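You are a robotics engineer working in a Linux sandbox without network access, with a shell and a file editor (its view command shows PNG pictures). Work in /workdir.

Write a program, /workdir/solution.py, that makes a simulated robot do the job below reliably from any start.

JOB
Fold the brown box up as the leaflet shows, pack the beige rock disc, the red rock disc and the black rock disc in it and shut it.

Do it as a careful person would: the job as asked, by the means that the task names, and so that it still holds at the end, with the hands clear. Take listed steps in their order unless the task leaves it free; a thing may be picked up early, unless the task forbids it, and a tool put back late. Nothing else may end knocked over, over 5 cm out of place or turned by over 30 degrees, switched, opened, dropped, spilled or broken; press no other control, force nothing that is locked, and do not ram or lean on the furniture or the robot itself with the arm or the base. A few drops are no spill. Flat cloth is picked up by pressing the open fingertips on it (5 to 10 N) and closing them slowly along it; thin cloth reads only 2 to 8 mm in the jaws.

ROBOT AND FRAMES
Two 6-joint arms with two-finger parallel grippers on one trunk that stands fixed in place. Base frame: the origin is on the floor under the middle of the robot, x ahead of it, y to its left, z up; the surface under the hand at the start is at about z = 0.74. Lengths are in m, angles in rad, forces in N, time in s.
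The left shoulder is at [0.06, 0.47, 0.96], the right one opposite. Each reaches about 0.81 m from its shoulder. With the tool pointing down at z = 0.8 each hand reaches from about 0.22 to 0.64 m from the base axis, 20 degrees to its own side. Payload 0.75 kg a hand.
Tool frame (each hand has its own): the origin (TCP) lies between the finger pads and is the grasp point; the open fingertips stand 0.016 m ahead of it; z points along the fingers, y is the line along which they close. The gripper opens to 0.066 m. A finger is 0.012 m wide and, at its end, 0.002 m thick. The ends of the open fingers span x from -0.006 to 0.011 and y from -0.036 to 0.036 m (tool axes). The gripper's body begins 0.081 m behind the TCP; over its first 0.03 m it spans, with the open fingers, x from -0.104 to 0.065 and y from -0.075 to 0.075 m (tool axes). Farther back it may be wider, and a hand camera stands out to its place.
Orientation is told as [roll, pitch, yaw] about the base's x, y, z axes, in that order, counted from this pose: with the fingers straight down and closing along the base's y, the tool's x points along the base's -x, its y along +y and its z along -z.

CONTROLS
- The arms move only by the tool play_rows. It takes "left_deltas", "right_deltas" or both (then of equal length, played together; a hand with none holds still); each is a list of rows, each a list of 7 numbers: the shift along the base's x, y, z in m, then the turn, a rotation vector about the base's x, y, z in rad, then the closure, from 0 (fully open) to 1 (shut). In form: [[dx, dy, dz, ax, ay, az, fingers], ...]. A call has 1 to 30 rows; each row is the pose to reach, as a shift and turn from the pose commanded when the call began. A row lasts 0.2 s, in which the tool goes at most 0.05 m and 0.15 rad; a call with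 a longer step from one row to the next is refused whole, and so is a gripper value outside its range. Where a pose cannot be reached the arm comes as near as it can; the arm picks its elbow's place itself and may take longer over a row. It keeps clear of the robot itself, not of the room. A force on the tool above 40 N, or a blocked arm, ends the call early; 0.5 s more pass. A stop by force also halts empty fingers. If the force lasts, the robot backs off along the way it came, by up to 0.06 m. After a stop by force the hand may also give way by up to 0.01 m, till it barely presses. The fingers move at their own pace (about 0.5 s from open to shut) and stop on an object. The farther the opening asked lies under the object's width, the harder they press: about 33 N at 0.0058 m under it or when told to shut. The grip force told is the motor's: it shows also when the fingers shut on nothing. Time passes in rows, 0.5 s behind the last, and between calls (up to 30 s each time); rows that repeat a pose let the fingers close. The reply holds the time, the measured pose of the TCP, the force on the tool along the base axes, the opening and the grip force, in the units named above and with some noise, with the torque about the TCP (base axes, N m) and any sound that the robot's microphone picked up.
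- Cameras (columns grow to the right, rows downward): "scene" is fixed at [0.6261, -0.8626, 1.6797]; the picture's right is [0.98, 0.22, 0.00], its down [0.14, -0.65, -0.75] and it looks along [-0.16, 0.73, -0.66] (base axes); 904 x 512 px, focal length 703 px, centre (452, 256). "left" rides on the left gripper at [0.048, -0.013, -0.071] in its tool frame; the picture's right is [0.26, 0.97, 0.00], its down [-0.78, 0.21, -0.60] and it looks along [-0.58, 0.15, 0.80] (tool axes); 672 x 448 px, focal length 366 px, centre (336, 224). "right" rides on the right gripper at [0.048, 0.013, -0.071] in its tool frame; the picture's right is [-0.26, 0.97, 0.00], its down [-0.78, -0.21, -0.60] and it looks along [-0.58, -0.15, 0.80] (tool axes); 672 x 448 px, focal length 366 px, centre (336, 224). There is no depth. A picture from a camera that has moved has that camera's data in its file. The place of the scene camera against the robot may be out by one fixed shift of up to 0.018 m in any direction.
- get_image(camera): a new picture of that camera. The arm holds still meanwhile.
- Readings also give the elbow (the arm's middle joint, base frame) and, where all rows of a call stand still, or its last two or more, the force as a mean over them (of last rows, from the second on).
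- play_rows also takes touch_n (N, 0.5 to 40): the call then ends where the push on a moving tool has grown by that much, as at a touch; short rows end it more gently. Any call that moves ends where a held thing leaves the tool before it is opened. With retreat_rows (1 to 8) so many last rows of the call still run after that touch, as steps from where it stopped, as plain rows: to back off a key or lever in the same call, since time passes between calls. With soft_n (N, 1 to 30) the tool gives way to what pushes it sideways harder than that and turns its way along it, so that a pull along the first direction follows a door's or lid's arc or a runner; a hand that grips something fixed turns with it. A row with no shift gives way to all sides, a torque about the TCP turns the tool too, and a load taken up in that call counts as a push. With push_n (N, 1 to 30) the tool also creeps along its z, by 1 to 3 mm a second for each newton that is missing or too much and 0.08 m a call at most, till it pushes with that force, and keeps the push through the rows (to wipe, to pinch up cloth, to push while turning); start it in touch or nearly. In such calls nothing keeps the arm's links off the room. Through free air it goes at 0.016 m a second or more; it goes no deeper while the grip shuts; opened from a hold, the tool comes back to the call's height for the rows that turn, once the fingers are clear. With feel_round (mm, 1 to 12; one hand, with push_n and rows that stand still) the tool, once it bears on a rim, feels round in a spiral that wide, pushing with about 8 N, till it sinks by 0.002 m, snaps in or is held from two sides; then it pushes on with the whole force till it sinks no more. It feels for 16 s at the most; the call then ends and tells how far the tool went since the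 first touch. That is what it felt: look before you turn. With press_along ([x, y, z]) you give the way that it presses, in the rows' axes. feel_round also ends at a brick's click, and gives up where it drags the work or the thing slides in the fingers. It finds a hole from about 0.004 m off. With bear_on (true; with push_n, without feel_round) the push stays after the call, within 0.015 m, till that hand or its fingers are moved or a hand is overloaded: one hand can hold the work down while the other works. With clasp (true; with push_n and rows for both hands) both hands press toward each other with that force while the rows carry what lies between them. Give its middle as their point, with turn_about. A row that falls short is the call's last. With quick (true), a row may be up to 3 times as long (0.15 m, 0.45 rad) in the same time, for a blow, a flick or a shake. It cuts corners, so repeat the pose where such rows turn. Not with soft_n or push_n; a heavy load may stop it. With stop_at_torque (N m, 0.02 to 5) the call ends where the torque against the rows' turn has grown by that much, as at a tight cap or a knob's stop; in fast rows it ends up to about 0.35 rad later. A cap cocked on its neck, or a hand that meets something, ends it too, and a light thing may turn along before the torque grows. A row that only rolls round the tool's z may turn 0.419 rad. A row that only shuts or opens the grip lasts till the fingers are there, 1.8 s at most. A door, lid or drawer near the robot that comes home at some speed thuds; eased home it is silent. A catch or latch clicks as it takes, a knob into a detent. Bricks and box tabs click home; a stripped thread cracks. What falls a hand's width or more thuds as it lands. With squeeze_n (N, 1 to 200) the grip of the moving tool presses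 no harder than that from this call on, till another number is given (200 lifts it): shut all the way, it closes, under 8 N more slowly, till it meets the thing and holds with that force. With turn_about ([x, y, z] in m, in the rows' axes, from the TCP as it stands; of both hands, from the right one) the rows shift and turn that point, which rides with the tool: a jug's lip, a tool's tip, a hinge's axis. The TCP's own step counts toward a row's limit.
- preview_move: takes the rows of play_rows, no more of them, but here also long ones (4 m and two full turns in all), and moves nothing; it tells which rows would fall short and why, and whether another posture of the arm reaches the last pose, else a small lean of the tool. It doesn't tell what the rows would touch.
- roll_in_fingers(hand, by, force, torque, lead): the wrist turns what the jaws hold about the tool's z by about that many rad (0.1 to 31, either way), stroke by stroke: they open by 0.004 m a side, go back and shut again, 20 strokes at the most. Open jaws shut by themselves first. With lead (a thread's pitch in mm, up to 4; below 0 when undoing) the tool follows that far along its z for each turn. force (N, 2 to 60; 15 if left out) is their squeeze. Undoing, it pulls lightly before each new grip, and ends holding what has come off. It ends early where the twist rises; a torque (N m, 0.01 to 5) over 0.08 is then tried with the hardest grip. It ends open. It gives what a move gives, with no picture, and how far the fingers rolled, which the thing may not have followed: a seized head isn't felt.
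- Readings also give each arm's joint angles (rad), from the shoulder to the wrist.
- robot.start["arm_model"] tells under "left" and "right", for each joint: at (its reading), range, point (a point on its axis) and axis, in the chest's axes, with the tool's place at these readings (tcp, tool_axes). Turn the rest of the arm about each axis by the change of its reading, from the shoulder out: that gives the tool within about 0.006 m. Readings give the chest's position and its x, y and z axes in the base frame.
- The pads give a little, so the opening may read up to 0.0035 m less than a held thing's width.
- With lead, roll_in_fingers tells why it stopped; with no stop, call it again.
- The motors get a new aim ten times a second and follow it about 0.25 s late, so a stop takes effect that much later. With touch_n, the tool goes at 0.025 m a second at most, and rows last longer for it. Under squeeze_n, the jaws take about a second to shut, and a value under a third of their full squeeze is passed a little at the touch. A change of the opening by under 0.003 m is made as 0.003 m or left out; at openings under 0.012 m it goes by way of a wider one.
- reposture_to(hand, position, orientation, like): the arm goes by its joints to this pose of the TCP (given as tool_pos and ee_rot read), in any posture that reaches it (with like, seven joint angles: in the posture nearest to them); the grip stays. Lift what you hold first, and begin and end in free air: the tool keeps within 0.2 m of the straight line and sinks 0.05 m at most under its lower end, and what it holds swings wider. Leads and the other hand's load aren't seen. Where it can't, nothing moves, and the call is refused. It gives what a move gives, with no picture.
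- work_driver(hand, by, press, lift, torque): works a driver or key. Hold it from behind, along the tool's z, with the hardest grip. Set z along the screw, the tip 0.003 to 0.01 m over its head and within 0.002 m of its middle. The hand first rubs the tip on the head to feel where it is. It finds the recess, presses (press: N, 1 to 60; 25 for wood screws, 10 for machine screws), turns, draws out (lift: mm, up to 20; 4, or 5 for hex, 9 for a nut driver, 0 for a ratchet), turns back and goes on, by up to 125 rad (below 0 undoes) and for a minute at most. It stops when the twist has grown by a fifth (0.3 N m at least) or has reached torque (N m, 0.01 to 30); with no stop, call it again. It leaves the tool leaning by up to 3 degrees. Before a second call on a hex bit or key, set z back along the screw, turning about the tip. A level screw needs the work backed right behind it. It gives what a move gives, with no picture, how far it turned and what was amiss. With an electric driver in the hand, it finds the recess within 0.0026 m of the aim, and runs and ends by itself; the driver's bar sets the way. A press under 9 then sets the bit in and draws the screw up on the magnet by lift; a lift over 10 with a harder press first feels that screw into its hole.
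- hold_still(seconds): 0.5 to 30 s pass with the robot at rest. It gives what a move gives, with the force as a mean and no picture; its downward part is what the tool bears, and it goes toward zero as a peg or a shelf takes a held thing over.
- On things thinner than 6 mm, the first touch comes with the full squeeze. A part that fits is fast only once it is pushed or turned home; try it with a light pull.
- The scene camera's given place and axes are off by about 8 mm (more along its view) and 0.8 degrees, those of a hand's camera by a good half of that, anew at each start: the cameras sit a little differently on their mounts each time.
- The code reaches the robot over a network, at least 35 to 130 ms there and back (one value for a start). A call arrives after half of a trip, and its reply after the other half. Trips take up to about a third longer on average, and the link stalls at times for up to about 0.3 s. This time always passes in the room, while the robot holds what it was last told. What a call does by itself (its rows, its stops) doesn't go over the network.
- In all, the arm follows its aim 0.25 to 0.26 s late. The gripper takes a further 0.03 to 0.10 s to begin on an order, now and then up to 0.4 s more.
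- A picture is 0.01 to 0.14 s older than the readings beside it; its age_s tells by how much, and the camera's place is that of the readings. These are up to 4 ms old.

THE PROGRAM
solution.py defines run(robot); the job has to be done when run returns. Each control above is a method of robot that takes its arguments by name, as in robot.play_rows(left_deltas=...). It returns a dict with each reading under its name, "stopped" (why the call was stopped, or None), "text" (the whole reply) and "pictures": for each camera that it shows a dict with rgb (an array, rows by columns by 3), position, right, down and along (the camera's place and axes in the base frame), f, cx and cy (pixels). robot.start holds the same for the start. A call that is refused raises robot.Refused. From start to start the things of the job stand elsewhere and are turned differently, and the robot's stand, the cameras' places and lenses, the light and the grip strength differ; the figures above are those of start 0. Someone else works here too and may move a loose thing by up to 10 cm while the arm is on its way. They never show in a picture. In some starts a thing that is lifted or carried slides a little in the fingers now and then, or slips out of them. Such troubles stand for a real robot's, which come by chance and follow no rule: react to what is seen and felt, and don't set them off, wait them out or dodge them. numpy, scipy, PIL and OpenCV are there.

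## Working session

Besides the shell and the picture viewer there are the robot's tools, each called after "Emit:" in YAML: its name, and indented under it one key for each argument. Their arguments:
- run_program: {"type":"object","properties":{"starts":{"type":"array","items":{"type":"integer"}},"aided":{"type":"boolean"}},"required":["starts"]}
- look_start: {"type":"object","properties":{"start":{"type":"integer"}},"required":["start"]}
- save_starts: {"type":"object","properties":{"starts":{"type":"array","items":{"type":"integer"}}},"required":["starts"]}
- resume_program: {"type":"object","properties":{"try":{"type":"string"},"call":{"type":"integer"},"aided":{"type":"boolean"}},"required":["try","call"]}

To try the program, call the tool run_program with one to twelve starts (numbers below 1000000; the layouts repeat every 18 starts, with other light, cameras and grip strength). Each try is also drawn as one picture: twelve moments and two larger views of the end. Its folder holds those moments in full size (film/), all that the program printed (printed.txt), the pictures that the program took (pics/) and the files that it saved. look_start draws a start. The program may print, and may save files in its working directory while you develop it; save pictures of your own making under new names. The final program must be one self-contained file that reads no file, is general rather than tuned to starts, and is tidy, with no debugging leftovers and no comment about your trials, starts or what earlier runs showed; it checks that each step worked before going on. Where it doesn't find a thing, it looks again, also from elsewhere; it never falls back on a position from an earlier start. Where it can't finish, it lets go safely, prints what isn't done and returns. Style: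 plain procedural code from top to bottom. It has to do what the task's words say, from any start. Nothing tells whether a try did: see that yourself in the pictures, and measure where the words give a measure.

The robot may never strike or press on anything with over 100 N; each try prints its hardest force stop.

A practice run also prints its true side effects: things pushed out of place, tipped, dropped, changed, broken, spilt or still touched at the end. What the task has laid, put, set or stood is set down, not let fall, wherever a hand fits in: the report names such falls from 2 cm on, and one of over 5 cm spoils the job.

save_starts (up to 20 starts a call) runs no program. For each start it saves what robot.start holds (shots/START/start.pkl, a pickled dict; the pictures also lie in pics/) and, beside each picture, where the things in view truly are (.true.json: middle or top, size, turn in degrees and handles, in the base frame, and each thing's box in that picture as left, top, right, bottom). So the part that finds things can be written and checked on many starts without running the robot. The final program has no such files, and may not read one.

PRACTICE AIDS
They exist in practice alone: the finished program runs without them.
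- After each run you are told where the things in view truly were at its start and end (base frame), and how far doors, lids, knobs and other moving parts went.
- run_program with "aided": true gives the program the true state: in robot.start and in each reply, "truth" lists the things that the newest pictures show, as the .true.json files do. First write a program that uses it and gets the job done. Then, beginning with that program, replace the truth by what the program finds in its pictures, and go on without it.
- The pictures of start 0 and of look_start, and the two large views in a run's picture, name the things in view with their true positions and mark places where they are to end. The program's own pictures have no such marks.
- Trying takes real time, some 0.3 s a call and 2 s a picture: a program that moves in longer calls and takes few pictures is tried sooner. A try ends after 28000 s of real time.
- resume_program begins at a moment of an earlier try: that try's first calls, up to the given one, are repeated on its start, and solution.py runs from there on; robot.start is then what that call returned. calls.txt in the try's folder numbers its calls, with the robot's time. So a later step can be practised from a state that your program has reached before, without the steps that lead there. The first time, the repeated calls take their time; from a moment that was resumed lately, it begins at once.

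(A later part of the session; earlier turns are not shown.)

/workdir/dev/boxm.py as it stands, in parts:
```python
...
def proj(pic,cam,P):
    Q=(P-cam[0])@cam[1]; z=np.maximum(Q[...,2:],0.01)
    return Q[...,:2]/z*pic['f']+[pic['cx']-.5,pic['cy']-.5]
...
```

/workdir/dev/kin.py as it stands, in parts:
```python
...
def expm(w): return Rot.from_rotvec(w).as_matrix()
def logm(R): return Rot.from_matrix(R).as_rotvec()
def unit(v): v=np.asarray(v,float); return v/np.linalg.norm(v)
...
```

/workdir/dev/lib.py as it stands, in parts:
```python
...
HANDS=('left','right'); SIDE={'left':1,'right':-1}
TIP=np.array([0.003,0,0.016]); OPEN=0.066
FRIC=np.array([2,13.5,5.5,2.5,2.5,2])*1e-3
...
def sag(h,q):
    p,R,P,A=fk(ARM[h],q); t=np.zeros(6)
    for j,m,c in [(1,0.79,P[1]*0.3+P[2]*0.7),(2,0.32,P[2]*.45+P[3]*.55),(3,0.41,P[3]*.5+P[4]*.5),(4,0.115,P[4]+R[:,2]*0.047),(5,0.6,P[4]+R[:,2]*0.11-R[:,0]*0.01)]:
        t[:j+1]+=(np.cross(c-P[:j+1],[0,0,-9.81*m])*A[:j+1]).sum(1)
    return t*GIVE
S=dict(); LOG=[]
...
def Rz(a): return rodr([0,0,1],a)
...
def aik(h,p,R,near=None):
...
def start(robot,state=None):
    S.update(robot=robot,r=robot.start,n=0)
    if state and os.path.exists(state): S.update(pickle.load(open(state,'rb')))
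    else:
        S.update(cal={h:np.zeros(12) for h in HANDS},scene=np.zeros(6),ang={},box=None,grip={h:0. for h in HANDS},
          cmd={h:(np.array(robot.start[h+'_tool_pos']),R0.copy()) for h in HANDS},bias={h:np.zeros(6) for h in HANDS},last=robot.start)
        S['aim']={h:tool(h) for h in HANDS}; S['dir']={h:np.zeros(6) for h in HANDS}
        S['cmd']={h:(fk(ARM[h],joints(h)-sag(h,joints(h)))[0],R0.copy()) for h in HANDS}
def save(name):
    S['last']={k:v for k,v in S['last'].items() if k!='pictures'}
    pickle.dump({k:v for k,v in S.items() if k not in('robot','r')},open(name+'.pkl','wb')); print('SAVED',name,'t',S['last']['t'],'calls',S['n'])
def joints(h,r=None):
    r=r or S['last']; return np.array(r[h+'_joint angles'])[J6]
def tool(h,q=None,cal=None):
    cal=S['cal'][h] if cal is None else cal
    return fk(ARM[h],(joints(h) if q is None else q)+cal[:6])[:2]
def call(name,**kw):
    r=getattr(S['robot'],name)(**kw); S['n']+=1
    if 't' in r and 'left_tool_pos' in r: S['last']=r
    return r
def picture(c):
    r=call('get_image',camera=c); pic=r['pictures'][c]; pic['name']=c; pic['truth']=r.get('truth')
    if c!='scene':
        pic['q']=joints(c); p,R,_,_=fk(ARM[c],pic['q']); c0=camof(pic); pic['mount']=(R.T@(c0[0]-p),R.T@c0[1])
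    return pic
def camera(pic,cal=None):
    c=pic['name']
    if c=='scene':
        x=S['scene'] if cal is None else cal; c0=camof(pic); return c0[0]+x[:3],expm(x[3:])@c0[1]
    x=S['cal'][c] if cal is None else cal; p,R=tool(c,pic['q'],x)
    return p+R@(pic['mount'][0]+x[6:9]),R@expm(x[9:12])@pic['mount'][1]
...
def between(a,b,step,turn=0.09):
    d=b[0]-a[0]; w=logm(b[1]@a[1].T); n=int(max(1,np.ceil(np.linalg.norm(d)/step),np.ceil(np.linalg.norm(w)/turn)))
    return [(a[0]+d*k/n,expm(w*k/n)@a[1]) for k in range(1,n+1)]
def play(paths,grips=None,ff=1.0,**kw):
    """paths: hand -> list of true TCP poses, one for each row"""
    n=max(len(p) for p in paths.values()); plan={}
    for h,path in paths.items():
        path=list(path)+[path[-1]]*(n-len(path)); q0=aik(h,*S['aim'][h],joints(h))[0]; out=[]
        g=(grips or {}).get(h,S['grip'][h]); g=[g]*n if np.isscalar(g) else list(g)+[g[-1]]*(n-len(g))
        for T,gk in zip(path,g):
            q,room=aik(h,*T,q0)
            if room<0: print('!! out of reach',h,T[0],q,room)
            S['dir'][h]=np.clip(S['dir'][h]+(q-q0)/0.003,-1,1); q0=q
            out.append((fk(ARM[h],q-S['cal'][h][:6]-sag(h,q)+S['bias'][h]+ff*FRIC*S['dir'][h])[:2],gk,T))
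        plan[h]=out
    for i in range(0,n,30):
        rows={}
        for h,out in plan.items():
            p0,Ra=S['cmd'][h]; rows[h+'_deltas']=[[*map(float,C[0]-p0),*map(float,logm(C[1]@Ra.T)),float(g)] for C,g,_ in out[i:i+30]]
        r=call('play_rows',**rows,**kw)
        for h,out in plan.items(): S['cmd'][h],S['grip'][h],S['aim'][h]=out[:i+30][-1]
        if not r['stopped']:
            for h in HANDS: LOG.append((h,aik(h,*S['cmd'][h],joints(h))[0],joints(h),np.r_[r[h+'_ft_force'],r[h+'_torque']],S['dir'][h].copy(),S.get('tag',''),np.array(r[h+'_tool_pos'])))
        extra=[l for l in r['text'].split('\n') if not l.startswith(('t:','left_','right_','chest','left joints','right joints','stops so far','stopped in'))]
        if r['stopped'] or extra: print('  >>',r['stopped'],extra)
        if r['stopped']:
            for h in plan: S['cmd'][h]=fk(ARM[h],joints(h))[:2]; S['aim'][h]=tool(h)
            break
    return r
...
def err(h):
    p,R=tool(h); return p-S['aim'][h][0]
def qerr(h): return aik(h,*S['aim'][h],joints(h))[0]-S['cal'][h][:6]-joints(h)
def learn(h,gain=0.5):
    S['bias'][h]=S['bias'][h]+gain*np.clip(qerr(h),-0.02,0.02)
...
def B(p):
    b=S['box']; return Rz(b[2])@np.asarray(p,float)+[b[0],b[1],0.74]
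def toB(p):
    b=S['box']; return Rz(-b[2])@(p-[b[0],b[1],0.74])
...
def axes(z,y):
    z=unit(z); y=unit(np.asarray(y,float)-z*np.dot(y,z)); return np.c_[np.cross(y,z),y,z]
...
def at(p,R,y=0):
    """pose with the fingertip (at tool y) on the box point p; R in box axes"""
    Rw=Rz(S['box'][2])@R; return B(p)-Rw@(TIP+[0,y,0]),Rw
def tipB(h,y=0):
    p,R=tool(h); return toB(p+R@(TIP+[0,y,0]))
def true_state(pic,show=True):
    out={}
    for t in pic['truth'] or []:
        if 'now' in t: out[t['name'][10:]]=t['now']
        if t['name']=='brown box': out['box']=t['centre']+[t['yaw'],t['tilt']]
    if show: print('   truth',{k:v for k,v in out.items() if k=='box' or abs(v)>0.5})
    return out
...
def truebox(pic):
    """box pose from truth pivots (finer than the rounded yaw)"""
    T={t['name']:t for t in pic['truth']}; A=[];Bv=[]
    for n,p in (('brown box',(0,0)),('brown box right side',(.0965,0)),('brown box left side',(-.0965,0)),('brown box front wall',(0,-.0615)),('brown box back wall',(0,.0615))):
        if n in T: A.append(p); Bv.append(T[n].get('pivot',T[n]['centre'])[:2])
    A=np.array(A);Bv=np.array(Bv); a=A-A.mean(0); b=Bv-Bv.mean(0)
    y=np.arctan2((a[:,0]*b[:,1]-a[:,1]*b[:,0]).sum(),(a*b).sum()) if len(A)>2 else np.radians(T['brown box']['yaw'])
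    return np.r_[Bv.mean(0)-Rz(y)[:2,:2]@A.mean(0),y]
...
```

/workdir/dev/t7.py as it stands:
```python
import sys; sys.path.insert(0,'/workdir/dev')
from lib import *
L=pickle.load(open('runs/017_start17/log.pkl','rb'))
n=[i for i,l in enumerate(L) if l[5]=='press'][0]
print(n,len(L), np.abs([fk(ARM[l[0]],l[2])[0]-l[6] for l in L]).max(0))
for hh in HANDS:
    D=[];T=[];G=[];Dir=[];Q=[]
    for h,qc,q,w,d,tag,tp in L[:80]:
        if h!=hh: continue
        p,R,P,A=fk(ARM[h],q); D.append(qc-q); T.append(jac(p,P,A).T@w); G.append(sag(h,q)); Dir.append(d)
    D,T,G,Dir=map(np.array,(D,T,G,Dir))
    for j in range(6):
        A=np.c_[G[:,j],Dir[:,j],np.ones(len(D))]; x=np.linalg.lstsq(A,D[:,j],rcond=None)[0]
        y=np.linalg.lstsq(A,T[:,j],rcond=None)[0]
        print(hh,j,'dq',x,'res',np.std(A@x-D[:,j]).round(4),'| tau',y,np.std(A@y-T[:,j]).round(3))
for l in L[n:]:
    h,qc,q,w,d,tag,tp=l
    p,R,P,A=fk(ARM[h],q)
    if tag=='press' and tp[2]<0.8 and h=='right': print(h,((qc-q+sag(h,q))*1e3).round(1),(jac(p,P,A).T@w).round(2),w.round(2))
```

```bash
cd /workdir; cat >> dev/t7.py <<'E'
print('-----')
for l in L[n:]:
    h,qc,q,w,d,tag,tp=l
    p,R,P,A=fk(ARM[h],q)
    if tag=='press' and tp[2]<0.8 and h=='left': print(h,((qc-q+sag(h,q))*1e3).round(1),(jac(p,P,A).T@w).round(2),w.round(2))
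E
python3 dev/t7.py | sed -n '/-----/,$p'; grep -n 'l tip' runs/017_start17/printed.txt | sed -n 14,40p | cut -c1-120
```

```text
-----
left [  3.1  30.7  -1.7  -3.2 -16.4   5.7] [-0.05 -6.25  0.49 -0.02  1.99  0.02] [-7.9   3.8  28.9   0.2   0.28  0.02]
left [  8.1  44.2  -5.5   1.8 -19.2   4.1] [-0.64 -5.45  2.81 -0.23  2.9  -0.06] [-12.     8.1   29.2    0.04   0.26  -0.06]
left [ 3.1  1.8  3.4  3.8 -2.4 -5.9] [-0.03  1.16  1.05  0.01  0.17  0.02] [-1.4   0.7  -3.4  -0.07 -0.15  0.02]
left [-0.9  1.9  4.3  3.8 -1.8 -7.9] [-0.13  1.31  0.94 -0.03  0.04  0.01] [-0.8   0.8  -4.4  -0.08 -0.19  0.01]
left [  0.4  36.3  -7.2 -16.4 -13.1  26.3] [ 0.32 -3.49  3.91  0.75  2.05 -0.07] [-13.7    5.5   24.     0.     0.39   0.02]
left [-13.6  33.3 -14.9  23.6 -20.2 -17.8] [ 0.32 -5.41  2.86  0.32  2.74 -0.2 ] [-12.8    5.3   30.8    0.31   0.19  -0.05]
left [-5.6 -0.5 -3.9  2.2 -5.3 -9.6] [-0.18  1.    0.46  0.09  0.    0.02] [ 0.3   0.3  -3.4   0.12 -0.02  0.06]
left [-12.   31.6  -2.6  15.  -15.8 -37.4] [ 0.07 -3.26  2.4  -0.13  2.86  0.06] [-8.7   3.4  18.2   0.02  0.05  0.04]
left [-10.   44.1  -3.4  20.2 -32.2 -43.2] [-0.06 -6.47  2.92 -0.2   4.61  0.04] [-12.3    5.7   32.7    0.09   0.15  -0.03]
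left [  4.   44.  -10.4  -5.9 -26.2  -8.2] [-0.23 -7.19  2.78 -0.08  4.9   0.1 ] [-12.3    6.1   35.7    0.01   0.26   0.03]
left [-3.   6.5 -8.2 -1.  -5.8 -4.4] [ 0.11 -0.37  1.49 -0.15  1.12  0.03] [-3.9   1.3   4.6   0.    0.11  0.  ]
left [-3.   1.2 -4.6 -5.1  8.2  1.8] [-0.15  0.83 -0.03 -0.04 -0.28  0.01] [ 1.1   0.1  -3.2  -0.07  0.14 -0.01]
41:90 [0, 0, -4] l tip [-199.1  150.9    2.3] err [0.8 0.8 6.3] F [-12.7  -7.6  24. ] 
43:91 [0, 0, -9] l tip [-200.2  150.9    2.9] err [0. 0. 0.] F [-2.5 -2.3  9.3] 
45:92 [0, 0, -14] l tip [-200.4  151.     2.8] err [0. 0. 0.] F [-3.  -1.9  8.5] 
47:93 [0, 0, -18] l tip [-199.7  150.7    3.1] err [0. 0. 0.] F [-1.8 -1.8  7.6] 
49:94 [12, 0, -16] l tip [-199.8  150.8    2.9] err [0. 0. 0.] F [-2.3 -3.  10. ] 
51:95 [-12, 0, -16] l tip [-199.9  150.9    3. ] err [0. 0. 0.] F [-1.4 -0.2  6.7] 
53:96 [0, 0, -16] l tip [-199.9  150.7    3.1] err [0. 0. 0.] F [-2.7 -1.6  7.8] 
55:97 [0, 8, -16] l tip [-199.9  150.6    2.8] err [0. 0. 0.] F [-3.9 -1.4  8.3] 
57:98 [0, -8, -16] l tip [-199.6  150.8    2.9] err [0. 0. 0.] F [-2.1 -1.1  8.7] 
59:99 [0, 0, -16] l tip [-200.   150.9    2.6] err [0. 0. 0.] F [-2.4 -2.5  9.5] 
61:100 [0, 0, -9] l tip [-199.4  150.9    2.9] err [0. 0. 0.] F [-2.9 -2.7  8.5] 
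62:101 [0, 0, -4] l tip [-199.4  150.9    2.3] err [0.4 0.6 6.2] F [-12.   -7.   30.8] 
63:102 [0, 0, 0] l tip [-198.4  150.6    4. ] err [1.5 0.5 4. ] F [-0.1  0.4 -3.4] 
65:106 [0, 0, -4] l tip [-198.5  149.     1.8] err [ 1.6 -1.1  5.9] F [-8.  -4.9 18.2] 
66:107 [0, 0, -9] l tip [-198.7  149.3    1.5] err [ 1.4 -0.7 10.6] F [-12.   -6.3  32.7] 
68:108 [0, 0, -14] l tip [-198.8  148.4    2.1] err [0. 0. 0.] F [-1.4 -0.2  9.7] 
70:109 [0, 0, -18] l tip [-198.9  148.7    1.9] err [0. 0. 0.] F [-2.4 -0.3  7.8] 
72:110 [12, 0, -16] l tip [-199.1  148.4    1.9] err [0. 0. 0.] F [-0.8 -0.   6.3] 
74:111 [-12, 0, -16] l tip [-199.1  148.5    2.2] err [0. 0. 0.] F [-2.3 -0.2  8.3] 
76:112 [0, 0, -16] l tip [-199.4  148.3    1.9] err [0. 0. 0.] F [-1.6 -0.1  8.9] 
78:113 [0, 8, -16] l tip [-199.   148.9    2.2] err [0. 0. 0.] F [-2.2 -0.4  9.1] 
80:114 [0, -8, -16] l tip [-199.2  148.4    2. ] err [0. 0. 0.] F [-1.9 -1.3  9.3] 
82:115 [0, 0, -16] l tip [-199.   148.5    2.2] err [0. 0. 0.] F [-1.2  0.2  8.7] 
83:116 [0, 0, -9] l tip [-198.8  149.3    1.2] err [ 1.1 -0.7 10.1] F [-12.3  -6.1  35.7] 
84:117 [0, 0, -4] l tip [-199.2  148.5    1.7] err [ 0.8 -1.6  5.7] F [-3.4 -2.3  4.6] 
85:118 [0, 0, 0] l tip [-197.6  150.2    3.4] err [2.2 0.  3.4] F [ 0.6  0.9 -3.2] 
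```

```bash
cd /workdir; cat > dev/t8.py <<'E'
import sys,json,glob; sys.path.insert(0,'/workdir/dev')
from lib import *
LAY={}
for s in range(18):
    T={}; discs=[]
    for f in sorted(glob.glob(f'shots/{s}/pics/*.true.json')):
        for t in json.load(open(f))['things']:
            if t['name']=='rock disc':
                if not any(np.allclose(t['centre'],d,atol=2e-3) for d in discs): discs.append(t['centre'])
            else: T[t['name']]=t
    if 'brown box' in T: b=T['brown box']; S['box']=np.array([*b['centre'][:2],np.radians(b['yaw'])])
    else:
        print(s,'no box',list(T)); 
        k=[k for k in T if k.startswith('brown box ') and 'pivot' in T[k]]; print([(n,T[n]['pivot'],T[n]['axis']) for n in k][:3]); continue
    tr=T.get('disc tray'); 
    D=np.array([toB(np.array(d))[:2] for d in discs])*1e3
    lf=T.get('disc box leaflet')
    LAY[s]=dict(box=S['box'].copy(),discs=discs,tray=tr,leaf=lf)
    dr=lambda p:np.hypot(*(B(p)[:2]-[0.06,-0.47])); dl=lambda p:np.hypot(*(B(p)[:2]-[0.06,0.47]))
    print(s,np.round(S['box'][:2],3),round(np.degrees(S['box'][2])),'xear %.3f xfront %.3f'%(B([-.1,-.114,0])[0],B([0,-.155,0])[0]),'dR edge %.2f hold %.2f flap %.2f'%(dr([.14,0,0]),dr([.04,0,0]),dr([0.05,.252,0])),'dL edge %.2f lid %.2f'%(dl([-.14,0,0]),dl([0,.25,0])),'discs',D.round().astype(int).tolist(),'leaf',None if lf is None else ((toB(np.array(lf['centre']))[:2]*1e3).round(),round(lf['yaw']-np.degrees(S['box'][2]))))
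print(lf)
pickle.dump(LAY,open('dev/lay.pkl','wb'))
E
python3 dev/t8.py
```

```text
0 [0.317 0.175] -45 xear 0.166 xfront 0.207 dR edge 0.65 hold 0.68 flap 0.92 dL edge 0.25 lid 0.45 discs [[267, -72], [345, -92], [422, -111]] leaf None
1 [0.372 0.075] -69 xear 0.230 xfront 0.227 dR edge 0.55 hold 0.60 flap 0.82 dL edge 0.37 lid 0.63 discs [[354, 112], [276, 97], [197, 81]] leaf None
2 [0.322 0.18 ] -48 xear 0.170 xfront 0.207 dR edge 0.65 hold 0.68 flap 0.92 dL edge 0.25 lid 0.46 discs [[255, -29], [332, -7], [409, 14]] leaf None
3 [0.357 0.063] -37 xear 0.209 xfront 0.264 dR edge 0.61 hold 0.61 flap 0.86 dL edge 0.37 lid 0.49 discs [[218, -146], [297, -137], [377, -127]] leaf None
4 [0.318 0.087] -33 xear 0.172 xfront 0.234 dR edge 0.61 hold 0.61 flap 0.86 dL edge 0.34 lid 0.43 discs [[281, -107], [298, -29], [313, 50]] leaf None
5 [0.335 0.1  ] -54 xear 0.184 xfront 0.210 dR edge 0.58 hold 0.61 flap 0.85 dL edge 0.32 lid 0.53 discs [[401, 48], [331, 12], [260, -26]] leaf None
6 [0.382 0.22 ] -46 xear 0.231 xfront 0.271 dR edge 0.72 hold 0.75 flap 0.99 dL edge 0.27 lid 0.51 discs [[264, -10], [338, -41], [411, -72]] leaf None
7 [0.37  0.091] -44 xear 0.219 xfront 0.262 dR edge 0.62 hold 0.63 flap 0.88 dL edge 0.35 lid 0.52 discs [[431, -140], [351, -143], [271, -147]] leaf None
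8 [0.325 0.159] -45 xear 0.174 xfront 0.215 dR edge 0.64 hold 0.67 flap 0.91 dL edge 0.27 lid 0.46 discs [[383, -60], [302, -56], [223, -52]] leaf None
9 [0.294 0.091] -36 xear 0.146 xfront 0.203 dR edge 0.59 hold 0.60 flap 0.85 dL edge 0.32 lid 0.42 discs [[422, -28], [346, -55], [271, -82]] leaf None
10 [0.32  0.101] -53 xear 0.169 xfront 0.196 dR edge 0.57 hold 0.61 flap 0.84 dL edge 0.31 lid 0.51 discs [[269, 4], [349, 6], [429, 9]] leaf None
11 [0.364 0.066] -52 xear 0.213 xfront 0.242 dR edge 0.58 hold 0.60 flap 0.84 dL edge 0.37 lid 0.56 discs [[435, 55], [355, 48], [275, 40]] leaf None
12 [0.314 0.094] -55 xear 0.163 xfront 0.187 dR edge 0.56 hold 0.60 flap 0.83 dL edge 0.31 lid 0.51 discs [[309, 5], [295, 84], [281, 162]] leaf None
13 [0.374 0.08 ] -28 xear 0.232 xfront 0.301 dR edge 0.65 hold 0.64 flap 0.89 dL edge 0.38 lid 0.46 discs [[288, -44], [336, -108], [384, -172]] leaf None
14 [0.313 0.075] -62 xear 0.165 xfront 0.176 dR edge 0.53 hold 0.58 flap 0.80 dL edge 0.33 lid 0.55 discs [[205, 88], [285, 87], [365, 86]] leaf None
15 [0.329 0.18 ] -47 xear 0.177 xfront 0.216 dR edge 0.66 hold 0.69 flap 0.92 dL edge 0.26 lid 0.47 discs [[423, -109], [347, -86], [270, -61]] leaf None
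16 [0.324 0.105] -54 xear 0.173 xfront 0.199 dR edge 0.58 hold 0.61 flap 0.84 dL edge 0.31 lid 0.51 discs [[235, -61], [314, -51], [393, -42]] leaf None
17 [0.323 0.096] -53 xear 0.172 xfront 0.199 dR edge 0.57 hold 0.61 flap 0.84 dL edge 0.32 lid 0.51 discs [[305, -14], [294, 66], [283, 144]] leaf None
None
```

```bash
cd /workdir; cat >> dev/lib.py <<'E'
# ---- motion, second version: rows carry a grip and a force
STIFF=np.array([57,265,227,15,55,12.])
TH=0.0026
def Step(T,grip=None,F=None,y=0): return dict(T=T,grip=grip,F=F,y=y)
def rows_between(a,b):
    return between(a,b,0.048,0.145)
def drive(paths,**kw):
    n=max(len(p) for p in paths.values()); plan={h:[] for h in paths}; prev={h:S['cmd'][h] for h in paths}
    S.setdefault('spring',{}); S.setdefault('load',{})
    qn={h:aik(h,*S['aim'][h],joints(h))[0] for h in paths}; g=dict(S['grip'])
    for k in range(n):
        C={}
        for h,path in paths.items():
            s=path[min(k,len(path)-1)]; s=s if isinstance(s,dict) else Step(s)
            q,room=aik(h,*s['T'],qn[h])
            if room<0: print('!! out of reach',h,s['T'][0],q,room)
            qs=q.copy()
            if s['F'] is not None:
                p,R,P,A=fk(ARM[h],q); qs+=jac(p+R@(TIP+[0,s['y'],0]),P,A)[:3].T@s['F']/STIFF
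            S['dir'][h]=np.clip(S['dir'][h]+(qs-S['spring'].get(h,qn[h]))/0.003,-1,1); S['spring'][h]=qs; qn[h]=q
            C[h]=fk(ARM[h],qs-S['cal'][h][:6]-sag(h,q)+S['bias'][h]+FRIC*S['dir'][h])[:2]
            if s['grip'] is not None: g[h]=s['grip']
            S['aim'][h]=s['T']; S['load'][h]=s
        m=max(len(rows_between(prev[h],C[h])) for h in paths)
        for h in paths:
            d=C[h][0]-prev[h][0]; w=logm(C[h][1]@prev[h][1].T)
            plan[h]+=[((prev[h][0]+d*i/m,expm(w*i/m)@prev[h][1]),g[h]) for i in range(1,m+1)]; prev[h]=C[h]
    n=len(next(iter(plan.values())))
    for i in range(0,n,30):
        rows={}
        for h,out in plan.items():
            p0,Ra=S['cmd'][h]; rows[h+'_deltas']=[[*map(float,C[0]-p0),*map(float,logm(C[1]@Ra.T)),float(np.clip(gk,0,1))] for C,gk in out[i:i+30]]
        r=call('play_rows',**rows,**kw)
        for h,out in plan.items(): S['cmd'][h],S['grip'][h]=out[:i+30][-1]
        extra=[l for l in r['text'].split('\n') if not l.startswith(('t:','left_','right_','chest','left joints','right joints','stops so far','stopped in'))]
        if r['stopped'] or extra: print('  >>',r['stopped'],extra)
        if r['stopped']:
            for h in plan: S['cmd'][h]=fk(ARM[h],joints(h)-sag(h,joints(h)))[:2]; S['aim'][h]=tool(h); S['spring'].pop(h); S['load'][h]=Step(S['aim'][h])
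            break
    return r
def move(h,T,grip=None,step=0.035,F=None,y=0,**kw):
    return drive({h:[Step(t,grip,F,y) for t in between(S['aim'][h],T,step)+[T]]},**kw)
def trim(h,tol=0.0012,n=3):
    for k in range(n):
        if np.linalg.norm(err(h))<tol: break
        e=np.clip(qerr(h),-0.02,0.02); d=S['dir'][h]; new=np.where(abs(e)>0.002,np.sign(e),d)
        S['bias'][h]=S['bias'][h]+0.7*np.where(new*d>0,e,0.5*e); S['dir'][h]=new
        drive({h:[S['aim'][h]]*2})
    return err(h)
def sync(h):
    p,R=S['cmd'][h]; call('reposture_to',hand=h,position=list(map(float,p)),orientation=list(map(float,Rot.from_matrix(R@R0.T).as_euler('xyz'))))
def width(h): return S['last'][h+'_grip_width']
def tilt_of(h):
    y=tool(h)[1][:,1]; return np.degrees(np.arcsin(y[2]))
E
cat > solution.py <<'E'
import sys; sys.path.insert(0,'/workdir/dev')
from lib import *
def pinch_pose(h,hinge,out,a,tilt,w,s,z=TH):
    """anchor finger at distance a inside the hinge point; s=+1: tool y points outward"""
    t=np.radians(tilt); up=np.array([0,0,1.]); u=out*np.cos(t)+up*np.sin(t); zz=out*np.sin(t)-up*np.cos(t)
    R=axes(zz,s*u); y=-s*(w/2+(0.002 if tilt>0 else 0.001))
    return at(hinge-out*a+up*z,R,y),y
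def pinch_lift(h,name,hinge,out,L,N=18,H=10,top=45):
    hinge=np.array(hinge,float); out=np.array(out,float); a=0.061-L
    s=max((1,-1),key=lambda s:-abs(aik(h,*pinch_pose(h,hinge,out,a,0,OPEN,s)[0])[0][5]))
    t0=-2.8; P=lambda t,w,z=TH:pinch_pose(h,hinge,out,a+0.001,t,w,s,z)
    print(name,aik(h,*P(t0,OPEN)[0]),aik(h,*P(30,0.055)[0]))
    move(h,P(t0,OPEN,0.07)[0],0); move(h,P(t0,OPEN,0.012)[0],step=0.02); learn(h); trim(h)
    def rep(tag,cam='scene'):
        w=width(h); st=true_state(picture(cam),False) if cam else {}
        print('  ',tag,'anchor',(tipB(h,-s*w/2)*1e3).round(1),'f1',(tipB(h,s*w/2)*1e3).round(1),'w %.1f'%(w*1e3),'tilt %.1f'%(s*tilt_of(h)),'F',(Rz(-S['box'][2])@S['last'][h+'_ft_force']).round(0),'grip',S['last'][h+'_finger_force'],{k:v for k,v in st.items() if k=='box' or abs(v)>0.3})
    F=np.array([0,0,-N]); T,y=P(t0,OPEN)
    drive({h:[Step(t) for t in between(S['aim'][h],T,0.003)]+[Step(T,0,F*k,y) for k in (0.3,0.6,1,1)]}); rep('down',None)
    T,y=P(t0,0.061); drive({h:[Step(T,1,F,y)]*5},squeeze_n=H); rep('squeezed',None)
    w0=width(h); a1=w0-L
    for th0,th1 in ((0,12),(12,top)):
        rows=[]
        for th in np.radians(np.arange(th0+3,th1+.1,3)):
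            e=np.array([a1+L*np.cos(th),L*np.sin(th)-TH]); T,y=P(np.degrees(np.arctan2(e[1],e[0])),np.linalg.norm(e)); rows.append(Step(T,1,F,y))
        drive({h:rows}); rep('lift %d'%th1)
    drive({h:[Step(P(np.degrees(np.arctan2(e[1],e[0])),OPEN)[0],0,F*0.3,y)]*2},squeeze_n=200)
    move(h,P(15,OPEN,0.07)[0],0); rep('free')
def run(robot):
    start(robot,'/workdir/runs/007_start17/cal.pkl')
    for h in HANDS: sync(h); S['bias'][h]*=0
    pinch_lift('left','flap',[0,0.218,0],[0,1,0],0.0345)
    pinch_lift('left','lwing',[-0.092,0.175,0],[-1,0,0],0.0349)
    pinch_lift('left','left',[-0.0965,0.02,0],[-1,0,0],0.0433)
    pinch_lift('left','inner',[0.053,-0.1114,0],[0,-1,0],0.0442)
    save('p')
E
```

```text
(no output)
```

Emit:
resume_program:
  try: "runs/007_start17"
  call: 28
  aided: true

```text
start 17: the program ran to its end; ended at 110 s after 53 calls; force stops 0; side effects: none; picture: runs/018_start17/film.png
truly, at the start (base frame, m): brown box middle [0.323, 0.096, 0.741], turned -53.0 degrees; rock disc middle [0.495, -0.156, 0.753], turned -60.0 degrees; brown box inside top [0.325, 0.097, 0.743], turned -53.0 degrees; rock disc middle [0.552, -0.099, 0.753], turned -45.0 degrees; rock disc middle [0.608, -0.043, 0.753], turned -30.0 degrees; brown box back wall middle [0.39, 0.147, 0.741], turned to -0.0 degrees (shut 90.0, open 0.0); brown box front wall middle [0.257, 0.046, 0.741], turned to -0.0 degrees (shut 90.0, open 0.0); brown box right side middle [0.395, 0.002, 0.741], turned to 0.0 degrees (shut 90.0, open 0.0); brown box wall top middle [0.237, 0.031, 0.741], turned to -0.0 degrees (shut 90.0, open 0.0); brown box right front ear middle [0.327, -0.049, 0.741], turned to -0.0 degrees (shut 90.0, open 0.0); brown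 box right back ear middle [0.461, 0.053, 0.741], turned to 0.0 degrees (shut 90.0, open 0.0); brown box left side middle [0.252, 0.19, 0.741], turned to 0.0 degrees (shut 90.0, open 0.0); brown box inner wall middle [0.218, 0.016, 0.741], turned to 0.0 degrees (shut 90.0, open 0.0); brown box lid middle [0.452, 0.194, 0.741], turned to -0.0 degrees (shut 90.0, open 0.0); brown box left back ear middle [0.318, 0.24, 0.741], turned to 0.0 degrees (shut 90.0, open 0.0); brown box left front ear middle [0.184, 0.138, 0.741], turned to -0.0 degrees (shut 90.0, open 0.0)
truly, at the end (base frame, m): brown box middle [0.326, 0.099, 0.742], turned -52.0 degrees; rock disc middle [0.495, -0.156, 0.753], turned -60.0 degrees; brown box inside top [0.328, 0.1, 0.743], turned -52.0 degrees; rock disc middle [0.552, -0.099, 0.753], turned -45.0 degrees; rock disc middle [0.608, -0.043, 0.753], turned -30.0 degrees; brown box inner wall middle [0.221, 0.019, 0.742], turned to -0.0 degrees (shut 90.0, open 0.0); brown box wall top middle [0.24, 0.034, 0.742], turned to 0.3 degrees (shut 90.0, open 0.0); brown box right front ear middle [0.33, -0.046, 0.742], turned to 0.0 degrees (shut 90.0, open 0.0); brown box front wall middle [0.26, 0.049, 0.742], turned to -0.0 degrees (shut 90.0, open 0.0); brown box right side middle [0.398, 0.006, 0.742], turned to 0.1 degrees (shut 90.0, open 0.0); brown box left front ear middle [0.187, 0.14, 0.749], turned to 0.0 degrees (shut 90.0, open 0.0); brown box left side middle [0.255, 0.192, 0.749], turned to 19.1 degrees (shut 90.0, open 0.0); brown box right back ear middle [0.464, 0.056, 0.742], turned to 0.0 degrees (shut 90.0, open 0.0); brown box back wall middle [0.392, 0.15, 0.742], turned to -0.0 degrees (shut 90.0, open 0.0); brown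 box left back ear middle [0.321, 0.242, 0.749], turned to 0.0 degrees (shut 90.0, open 0.0); brown box lid middle [0.454, 0.198, 0.742], turned to -0.0 degrees (shut 90.0, open 0.0)
truly, parts that move: brown box back wall turns from 90 (shut) to 0 (open) degrees: -0 at the start, -0.1 to 0.1 on the way, -0 at the end; brown box front wall turns from 90 (shut) to 0 (open) degrees: -0 at the start, -0 to 0.1 on the way, -0 at the end; brown box right side turns from 90 (shut) to 0 (open) degrees: 0 at the start, 0 to 0.1 on the way, 0.1 at the end; brown box wall top turns from 90 (shut) to 0 (open) degrees: -0 at the start, -0 to 5.5 on the way, 0.3 at the end; brown box right front ear turns from 90 (shut) to 0 (open) degrees: -0 at the start, -0 to -0 on the way, 0 at the end; brown box right back ear turns from 90 (shut) to 0 (open) degrees: 0 at the start, 0 to 0 on the way, 0 at the end; brown box left side turns from 90 (shut) to 0 (open) degrees: 0 at the start, 0 to 47.3 on the way, 19.1 at the end; brown box inner wall turns from 90 (shut) to 0 (open) degrees: 0 at the start, 0 to 5 on the way, -0 at the end
 {'box': [0.325, 0.099, 0.742, -52.0, 0], 'left lid wing': 12.7}
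   lift 45 anchor [-68.6 174.8   2.7] f1 [-121.2  175.3   24.5] w 56.9 tilt 22.6 F [-9. -0. 27.] grip 8.6 {'box': [0.325, 0.099, 0.742, -52.0, 0], 'left lid wing': 45.9}
   free anchor [-65.5 173.5  67.6] f1 [-129.2  173.2   84.4] w 65.9 tilt 14.8 F [ 6.  3. -2.] grip 0.1 {'box': [0.325, 0.099, 0.742, -52.0, 0], 'left lid wing': 18.2}
left (array([0.9014, 0.4116, 2.1732, 0.0018, 0.5079, 1.5518]), np.float64(0.8100512110617333)) (array([ 0.9062,  0.7095,  1.6118, -0.0065,  1.3438,  1.5613]), np.float64(0.5122117605962474))
   down anchor [-80.   20.4   2.4] f1 [-145.5   20.3   -0.4] w 65.6 tilt -2.5 F [ 2.  1. 31.] grip 0.1 {}
   squeezed anchor [-80.2  20.5   2.5] f1 [-140.4   20.5    0.2] w 60.2 tilt -2.2 F [-7.  1. 28.] grip 8.0 {}
   lift 12 anchor [-80.3  20.5   2.7] f1 [-139.7   20.4    9.1] w 59.8 tilt 6.2 F [-4.  0. 23.] grip 9.3 {'box': [0.325, 0.099, 0.741, -52.0, 0], 'left side': 12.7, 'left lid wing': 18.2}
   lift 45 anchor [-80.2  20.5   3. ] f1 [-127.8   20.7   31. ] w 55.2 tilt 30.4 F [-11.  -0.  28.] grip 9.1 {'box': [0.325, 0.099, 0.741, -52.0, 0], 'left side': 47.3, 'left lid wing': 18.2}
   free anchor [-79.3  20.   70.1] f1 [-143.1   19.8   87.2] w 66.0 tilt 15.0 F [ 6.  0. -2.] grip 0.1 {'box': [0.325, 0.098, 0.742, -52.0, 0], 'left side': 19.1, 'left lid wing': 18.2}
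inner (array([ 1.2136,  0.8964,  1.1764, -0.0529,  1.0836,  0.3199]), np.float64(0.32531324048314003)) (array([ 0.9744,  0.8491,  1.3212,  0.62  ,  1.0338, -0.286 ]), np.float64(0.3726151475357944))
  >> None ["left hand out of reach, approached as far as the arm can: row 7 (row 7: the arm would meet the robot's body; short by 0.008 m and 0.017 rad)"]
   down anchor [ 48.9 -93.4   1.6] f1 [  49.7 -159.4   -1. ] w 66.0 tilt -2.2 F [-1.  1. 22.] grip 0.1 {}
   squeezed anchor [ 49.7 -94.5   1.7] f1 [  51.  -153.2   -0.5] w 58.7 tilt -2.2 F [-4.  2. 15.] grip 8.9 {}
   lift 12 anchor [ 49.5 -94.4   2. ] f1 [  50.9 -152.5    7.9] w 58.4 tilt 5.9 F [ 4. -1. 10.] grip 8.6 {'box': [0.325, 0.098, 0.742, -52.0, 0], 'inner wall': 5.0, 'wall top': 5.5, 'left side': 19.1}
   lift 45 anchor [ 47.5 -99.3   2.4] f1 [  47.  -110.9    8.6] w 13.1 tilt 28.1 F [ 6. -1. 11.] grip 0.1 {'box': [0.324, 0.099, 0.741, -53.0, 0], 'left side': 19.1}
   free anchor [ 56.2 -92.6  76. ] f1 [  56.3 -156.6   92.4] w 66.0 tilt 14.3 F [ 1.  0. -4.] grip 0.0 {'box': [0.326, 0.099, 0.742, -52.0, 0], 'left side': 19.1}
SAVED p t 109.6 calls 81
```

```bash
cd /workdir; head -10 runs/018_start17/printed.txt | cut -c1-220
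```

```text
flap (array([ 0.4752,  0.8105,  1.3512,  0.0524,  1.0015, -0.4723]), np.float64(0.4112321996377095)) (array([ 0.7229,  0.7275,  1.5741, -0.702 ,  0.8625,  0.2777]), np.float64(0.4942074022898243))
   down anchor [  0.4 193.1   1.9] f1 [  1.1 259.1  -0. ] w 66.0 tilt -1.7 F [-1. -2. 22.] grip 0.1 {}
   squeezed anchor [  1.  192.7   2.5] f1 [  2.1 251.    0.9] w 58.3 tilt -1.6 F [ 4. -0. 16.] grip 8.7 {}
   lift 12 anchor [ -0.3 195.5   2.1] f1 [  0.1 238.8   5.8] w 43.4 tilt 4.9 F [ 2. -1.  8.] grip 0.1 {'box': [0.325, 0.098, 0.742, -53.0, 0]}
   lift 45 anchor [ -5.6 205.4   3.3] f1 [ -5.6 205.4   3.3] w 0.0 tilt 21.7 F [ 3. -0.  1.] grip 20.0 {'box': [0.332, 0.104, 0.742, -52.0, 0]}
   free anchor [ -0.4 193.7  70.1] f1 [ -0.6 257.4  87.1] w 66.0 tilt 14.9 F [ 0.  1. -3.] grip 0.0 {'box': [0.325, 0.098, 0.742, -52.0, 0]}
lwing (array([0.4837, 0.5066, 1.9751, 0.0356, 0.6159, 1.1071]), np.float64(0.7151409403627333)) (array([ 0.591 ,  0.8121,  1.3978, -0.1632,  1.4337,  1.3069]), np.float64(0.409554382667781))
   down anchor [-67.4 174.9   2.8] f1 [-132.3  175.3   -0.3] w 65.0 tilt -2.7 F [ 4.  2. 26.] grip 0.2 {}
   squeezed anchor [-69.  174.3   2.3] f1 [-131.3  174.9   -0. ] w 62.3 tilt -2.1 F [-8. -4. 28.] grip 9.6 {}
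   lift 12 anchor [-68.5 174.4   2.6] f1 [-130.2  175.     7.4] w 61.8 tilt 4.4 F [-7. -2. 26.] grip 7.8 {'box': [0.325, 0.099, 0.742, -52.0, 0], 'left lid wing': 12.7}
```

```bash
cd /workdir; cat > dev/t9.py <<'E'
import sys,json,glob; sys.path.insert(0,'/workdir/dev')
from lib import *
from PIL import Image
st=pickle.load(open('runs/016_start17/g.pkl','rb')); S.update(st)
fs=sorted(glob.glob('runs/016_start17/pics/*scene.png'))
f=fs[-1]; pic=json.load(open(f[:-4]+'.json')); print(pic.keys()); pic['rgb']=np.array(Image.open(f).convert('RGB')); pic['name']='scene'
print(pic if len(str(pic))<900 else {k:v for k,v in pic.items() if k!='rgb'})
E
python3 dev/t9.py; ls start0/pics; cat runs/016_start17/calls.txt | tail -3
```

```text
dict_keys(['position', 'right', 'down', 'along', 'f', 'cx', 'cy', 'age_s'])
{'position': [0.7216, -0.3917, 1.5852], 'right': [0.8372, 0.5469, 0.0], 'down': [0.4491, -0.6874, -0.5708], 'along': [-0.3122, 0.4778, -0.8211], 'f': 703.4, 'cx': 452.0, 'cy': 256.0, 'age_s': 0.035, 'name': 'scene'}
000_left.json
000_left.png
000_right.json
000_right.png
000_scene.json
000_scene.png
67 124.2 s get_image
68 128.7 s play_rows
69 128.8 s get_image
```

```bash
cd /workdir; cat > solution.py <<'E'
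import sys; sys.path.insert(0,'/workdir/dev')
from lib import *
from PIL import Image
def run(robot):
    start(robot,'/workdir/runs/007_start17/cal.pkl')
    for h in HANDS: sync(h); S['bias'][h]*=0
    # right camera looks along +y, level
    look=unit([-0.577,-0.153,0.802]); zt=np.array([0,np.cos(.62),np.sin(.62)*-1])
    R=axes([0,np.cos(.62),-np.sin(.62)],[1,0,0])
    if (R@look)[2]<-0.3: R=axes([0,np.cos(.62),-np.sin(.62)],[-1,0,0])
    print(aik('right',np.array([0.4,-0.12,0.9]),R),R@look)
    move('right',(np.array([0.4,-0.12,0.9]),R),0)
    out=[]
    for yaw,g in ((0,1),(90,0),(90,1)):
        move('left',(np.array([0.4,0.16,0.88]),Rz(np.radians(yaw))@R0),g); move('left',S['aim']['left'],g)
        pic=picture('right'); cam=camera(pic); p,Rl=tool('left'); sc=2
        im=cv2.resize((np.clip((pic['rgb']/255.)**0.6,0,1)*255).astype('u1'),None,fx=sc,fy=sc,interpolation=cv2.INTER_CUBIC)
        ax=0 if yaw==0 else 1
        def line(a,b,c): 
            uv=np.round((proj(pic,cam,np.array([a,b])@Rl.T+p)+.5)*sc).astype(int); cv2.line(im,tuple(uv[0]),tuple(uv[1]),c,1)
        e=np.eye(3)[ax]
        for u in np.arange(-0.12,0.121,0.02): line(e*u+[0,0,0.016],e*u+[0,0,-0.224],(255,0,0) if abs(u)<1e-6 else (255,255,0))
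        for z in 0.016-np.arange(0,0.241,0.02): line(e*-.12+[0,0,z],e*.12+[0,0,z],(255,255,0))
        out.append(im[:,300:1044])
    Image.fromarray(np.hstack(out)).save('/workdir/v/a.png')
E
```

```text
(no output)
```

Emit:
resume_program:
  try: "runs/007_start17"
  call: 28

```text
start 17: the program ran to its end; ended at 55 s after 12 calls; force stops 0; side effects: none; picture: runs/019_start17/film.png
truly, at the start (base frame, m): brown box middle [0.323, 0.096, 0.741], turned -53.0 degrees; rock disc middle [0.495, -0.156, 0.753], turned -60.0 degrees; brown box inside top [0.325, 0.097, 0.743], turned -53.0 degrees; rock disc middle [0.552, -0.099, 0.753], turned -45.0 degrees; rock disc middle [0.608, -0.043, 0.753], turned -30.0 degrees; brown box back wall middle [0.39, 0.147, 0.741], turned to -0.0 degrees (shut 90.0, open 0.0); brown box front wall middle [0.257, 0.046, 0.741], turned to -0.0 degrees (shut 90.0, open 0.0); brown box right side middle [0.395, 0.002, 0.741], turned to 0.0 degrees (shut 90.0, open 0.0); brown box wall top middle [0.237, 0.031, 0.741], turned to -0.0 degrees (shut 90.0, open 0.0); brown box right front ear middle [0.327, -0.049, 0.741], turned to -0.0 degrees (shut 90.0, open 0.0); brown box right back ear middle [0.461, 0.053, 0.741], turned to 0.0 degrees (shut 90.0, open 0.0); brown box left side middle [0.252, 0.19, 0.741], turned to 0.0 degrees (shut 90.0, open 0.0); brown box inner wall middle [0.218, 0.016, 0.741], turned to 0.0 degrees (shut 90.0, open 0.0); brown box lid middle [0.452, 0.194, 0.741], turned to -0.0 degrees (shut 90.0, open 0.0); brown box left back ear middle [0.318, 0.24, 0.741], turned to 0.0 degrees (shut 90.0, open 0.0); brown box left front ear middle [0.184, 0.138, 0.741],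 turned to -0.0 degrees (shut 90.0, open 0.0)
truly, at the end (base frame, m): brown box middle [0.323, 0.096, 0.741], turned -53.0 degrees; rock disc middle [0.495, -0.156, 0.753], turned -60.0 degrees; brown box inside top [0.325, 0.097, 0.743], turned -53.0 degrees; rock disc middle [0.552, -0.099, 0.753], turned -45.0 degrees; rock disc middle [0.608, -0.043, 0.753], turned -30.0 degrees; brown box back wall middle [0.39, 0.147, 0.741], turned to -0.0 degrees (shut 90.0, open 0.0); brown box lid middle [0.452, 0.194, 0.741], turned to -0.0 degrees (shut 90.0, open 0.0); brown box left back ear middle [0.318, 0.24, 0.741], turned to 0.0 degrees (shut 90.0, open 0.0); brown box right back ear middle [0.461, 0.053, 0.741], turned to 0.0 degrees (shut 90.0, open 0.0); brown box left lid wing middle [0.389, 0.281, 0.741], turned to 0.0 degrees (shut 90.0, open 0.0); brown box right lid wing middle [0.519, 0.11, 0.741], turned to 0.0 degrees (shut 90.0, open 0.0); brown box right front ear middle [0.327, -0.049, 0.741], turned to -0.0 degrees (shut 90.0, open 0.0); brown box lid flap middle [0.51, 0.239, 0.741], turned to 0.0 degrees (shut 90.0, open 0.0); brown box right side middle [0.395, 0.002, 0.741], turned to 0.0 degrees (shut 90.0, open 0.0); brown box left side middle [0.252, 0.19, 0.741], turned to 0.0 degrees (shut 90.0, open 0.0); disc tray middle [0.552, -0.099, 0.744], turned -45.0 degrees
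truly, parts that move: brown box back wall turns from 90 (shut) to 0 (open) degrees: -0 at the start, -0 to -0 on the way, -0 at the end; brown box front wall turns from 90 (shut) to 0 (open) degrees: -0 at the start, -0 to -0 on the way, -0 at the end; brown box right side turns from 90 (shut) to 0 (open) degrees: 0 at the start, 0 to 0 on the way, 0 at the end; brown box wall top turns from 90 (shut) to 0 (open) degrees: -0 at the start, -0 to -0 on the way, -0 at the end; brown box right front ear turns from 90 (shut) to 0 (open) degrees: -0 at the start, -0 to -0 on the way, -0 at the end; brown box right back ear turns from 90 (shut) to 0 (open) degrees: 0 at the start, 0 to 0 on the way, 0 at the end; brown box left side turns from 90 (shut) to 0 (open) degrees: 0 at the start, 0 to 0 on the way, 0 at the end; brown box inner wall turns from 90 (shut) to 0 (open) degrees: 0 at the start, 0 to 0 on the way, 0 at the end
(array([ 0.5037,  0.3763,  1.9291,  1.3395,  0.8217, -2.0496]), np.float64(0.8454365686455568)) [0.153  0.9882 0.0036]
```

View /workdir/v/a.png

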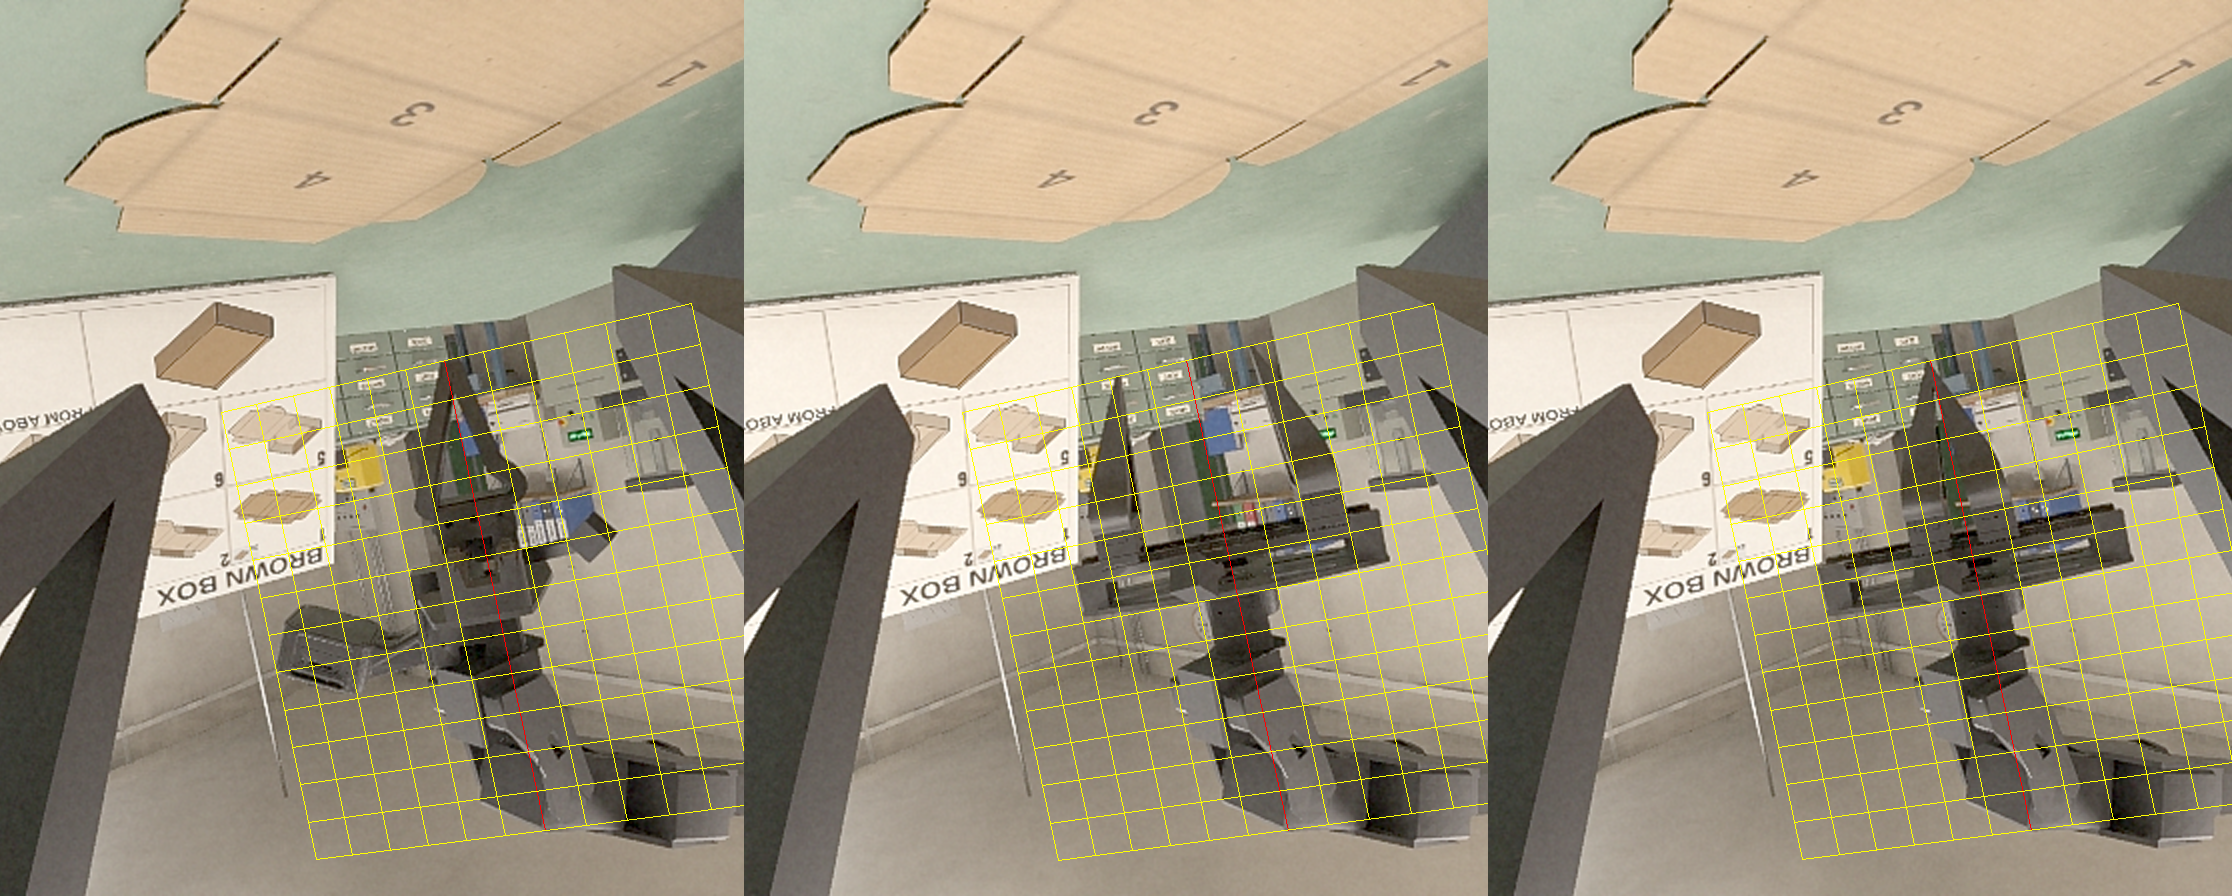

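```bash
cd /workdir; cat > solution.py <<'E'
import sys; sys.path.insert(0,'/workdir/dev')
from lib import *
def pinch_pose(h,hinge,out,a,tilt,w,s,z=TH):
    t=np.radians(tilt); up=np.array([0,0,1.]); u=out*np.cos(t)+up*np.sin(t); zz=out*np.sin(t)-up*np.cos(t)
    R=axes(zz,s*u); y=-s*(w/2+(0.002 if tilt>0 else 0.001))
    return at(hinge-out*a+up*z,R,y),y
def pinch_lift(h,name,hinge,out,L,N=22,H=10,top=45,t0=-3.5):
    hinge=np.array(hinge,float); out=np.array(out,float); a=0.061-L
    s=max((1,-1),key=lambda s:-abs(aik(h,*pinch_pose(h,hinge,out,a,0,OPEN,s)[0])[0][5]))
    P=lambda t,w,z=TH:pinch_pose(h,hinge,out,a+0.001,t,w,s,z)
    print(name,N,H)
    move(h,P(t0,OPEN,0.07)[0],0); S['box']=truebox(picture('scene')); move(h,P(t0,OPEN,0.012)[0],step=0.02); learn(h); trim(h)
    def rep(tag,cam='scene'):
        w=width(h); st=true_state(picture(cam),False) if cam else {}
        f=lambda p:np.array([(p-hinge)@out,p[2]])*1e3
        print('  ',tag,'A',f(tipB(h,-s*w/2)).round(1),'f1',f(tipB(h,s*w/2)).round(1),'w %.1f'%(w*1e3),'t %.1f'%(s*tilt_of(h)),'F',(Rz(-S['box'][2])@S['last'][h+'_ft_force']).round(0),S['last'][h+'_finger_force'],(qerr(h)*1e3).round(0),{k:v for k,v in st.items() if name in k or 'top' in k and v>1})
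    F=np.array([0,0,-N]); T,y=P(t0,OPEN)
    drive({h:[Step(t) for t in between(S['aim'][h],T,0.003)]+[Step(T,0,F*k,y) for k in (0.3,0.6,1,1)]}); rep('down',None)
    T,y=P(t0,0.060); drive({h:[Step(T,1,F,y)]*5},squeeze_n=H); rep('sqz',None)
    w0=width(h); a1=w0-L; th0=0
    for th1 in (3,6,9,15,24,33,top):
        rows=[]
        for th in np.radians(np.arange(th0+1.5,th1+.1,1.5)):
            e=np.array([a1+L*np.cos(th),L*np.sin(th)-TH]); T,y=P(np.degrees(np.arctan2(e[1],e[0])),np.linalg.norm(e)); rows.append(Step(T,1,F,y))
        drive({h:rows}); rep('%d'%th1); th0=th1
        if width(h)<np.linalg.norm(e)-0.008: break
    drive({h:[Step(P(np.degrees(np.arctan2(e[1],e[0])),OPEN)[0],0,F*0.3,y)]*2},squeeze_n=200)
    move(h,P(15,OPEN,0.07)[0],0)
    return th1==top
def run(robot):
    start(robot,'/workdir/runs/007_start17/cal.pkl')
    for h in HANDS: sync(h); S['bias'][h]*=0
    pinch_lift('left','flap',[0,0.218,0],[0,1,0],0.0345,H=9) or pinch_lift('left','flap',[0,0.218,0],[0,1,0],0.0345,H=15,N=25)
    pinch_lift('left','inner',[0.083,-0.1114,0],[0,-1,0],0.0416,H=9) or pinch_lift('left','inner',[0.083,-0.1114,0],[0,-1,0],0.0416,H=15,N=25)
E
```

```text
(no output)
```

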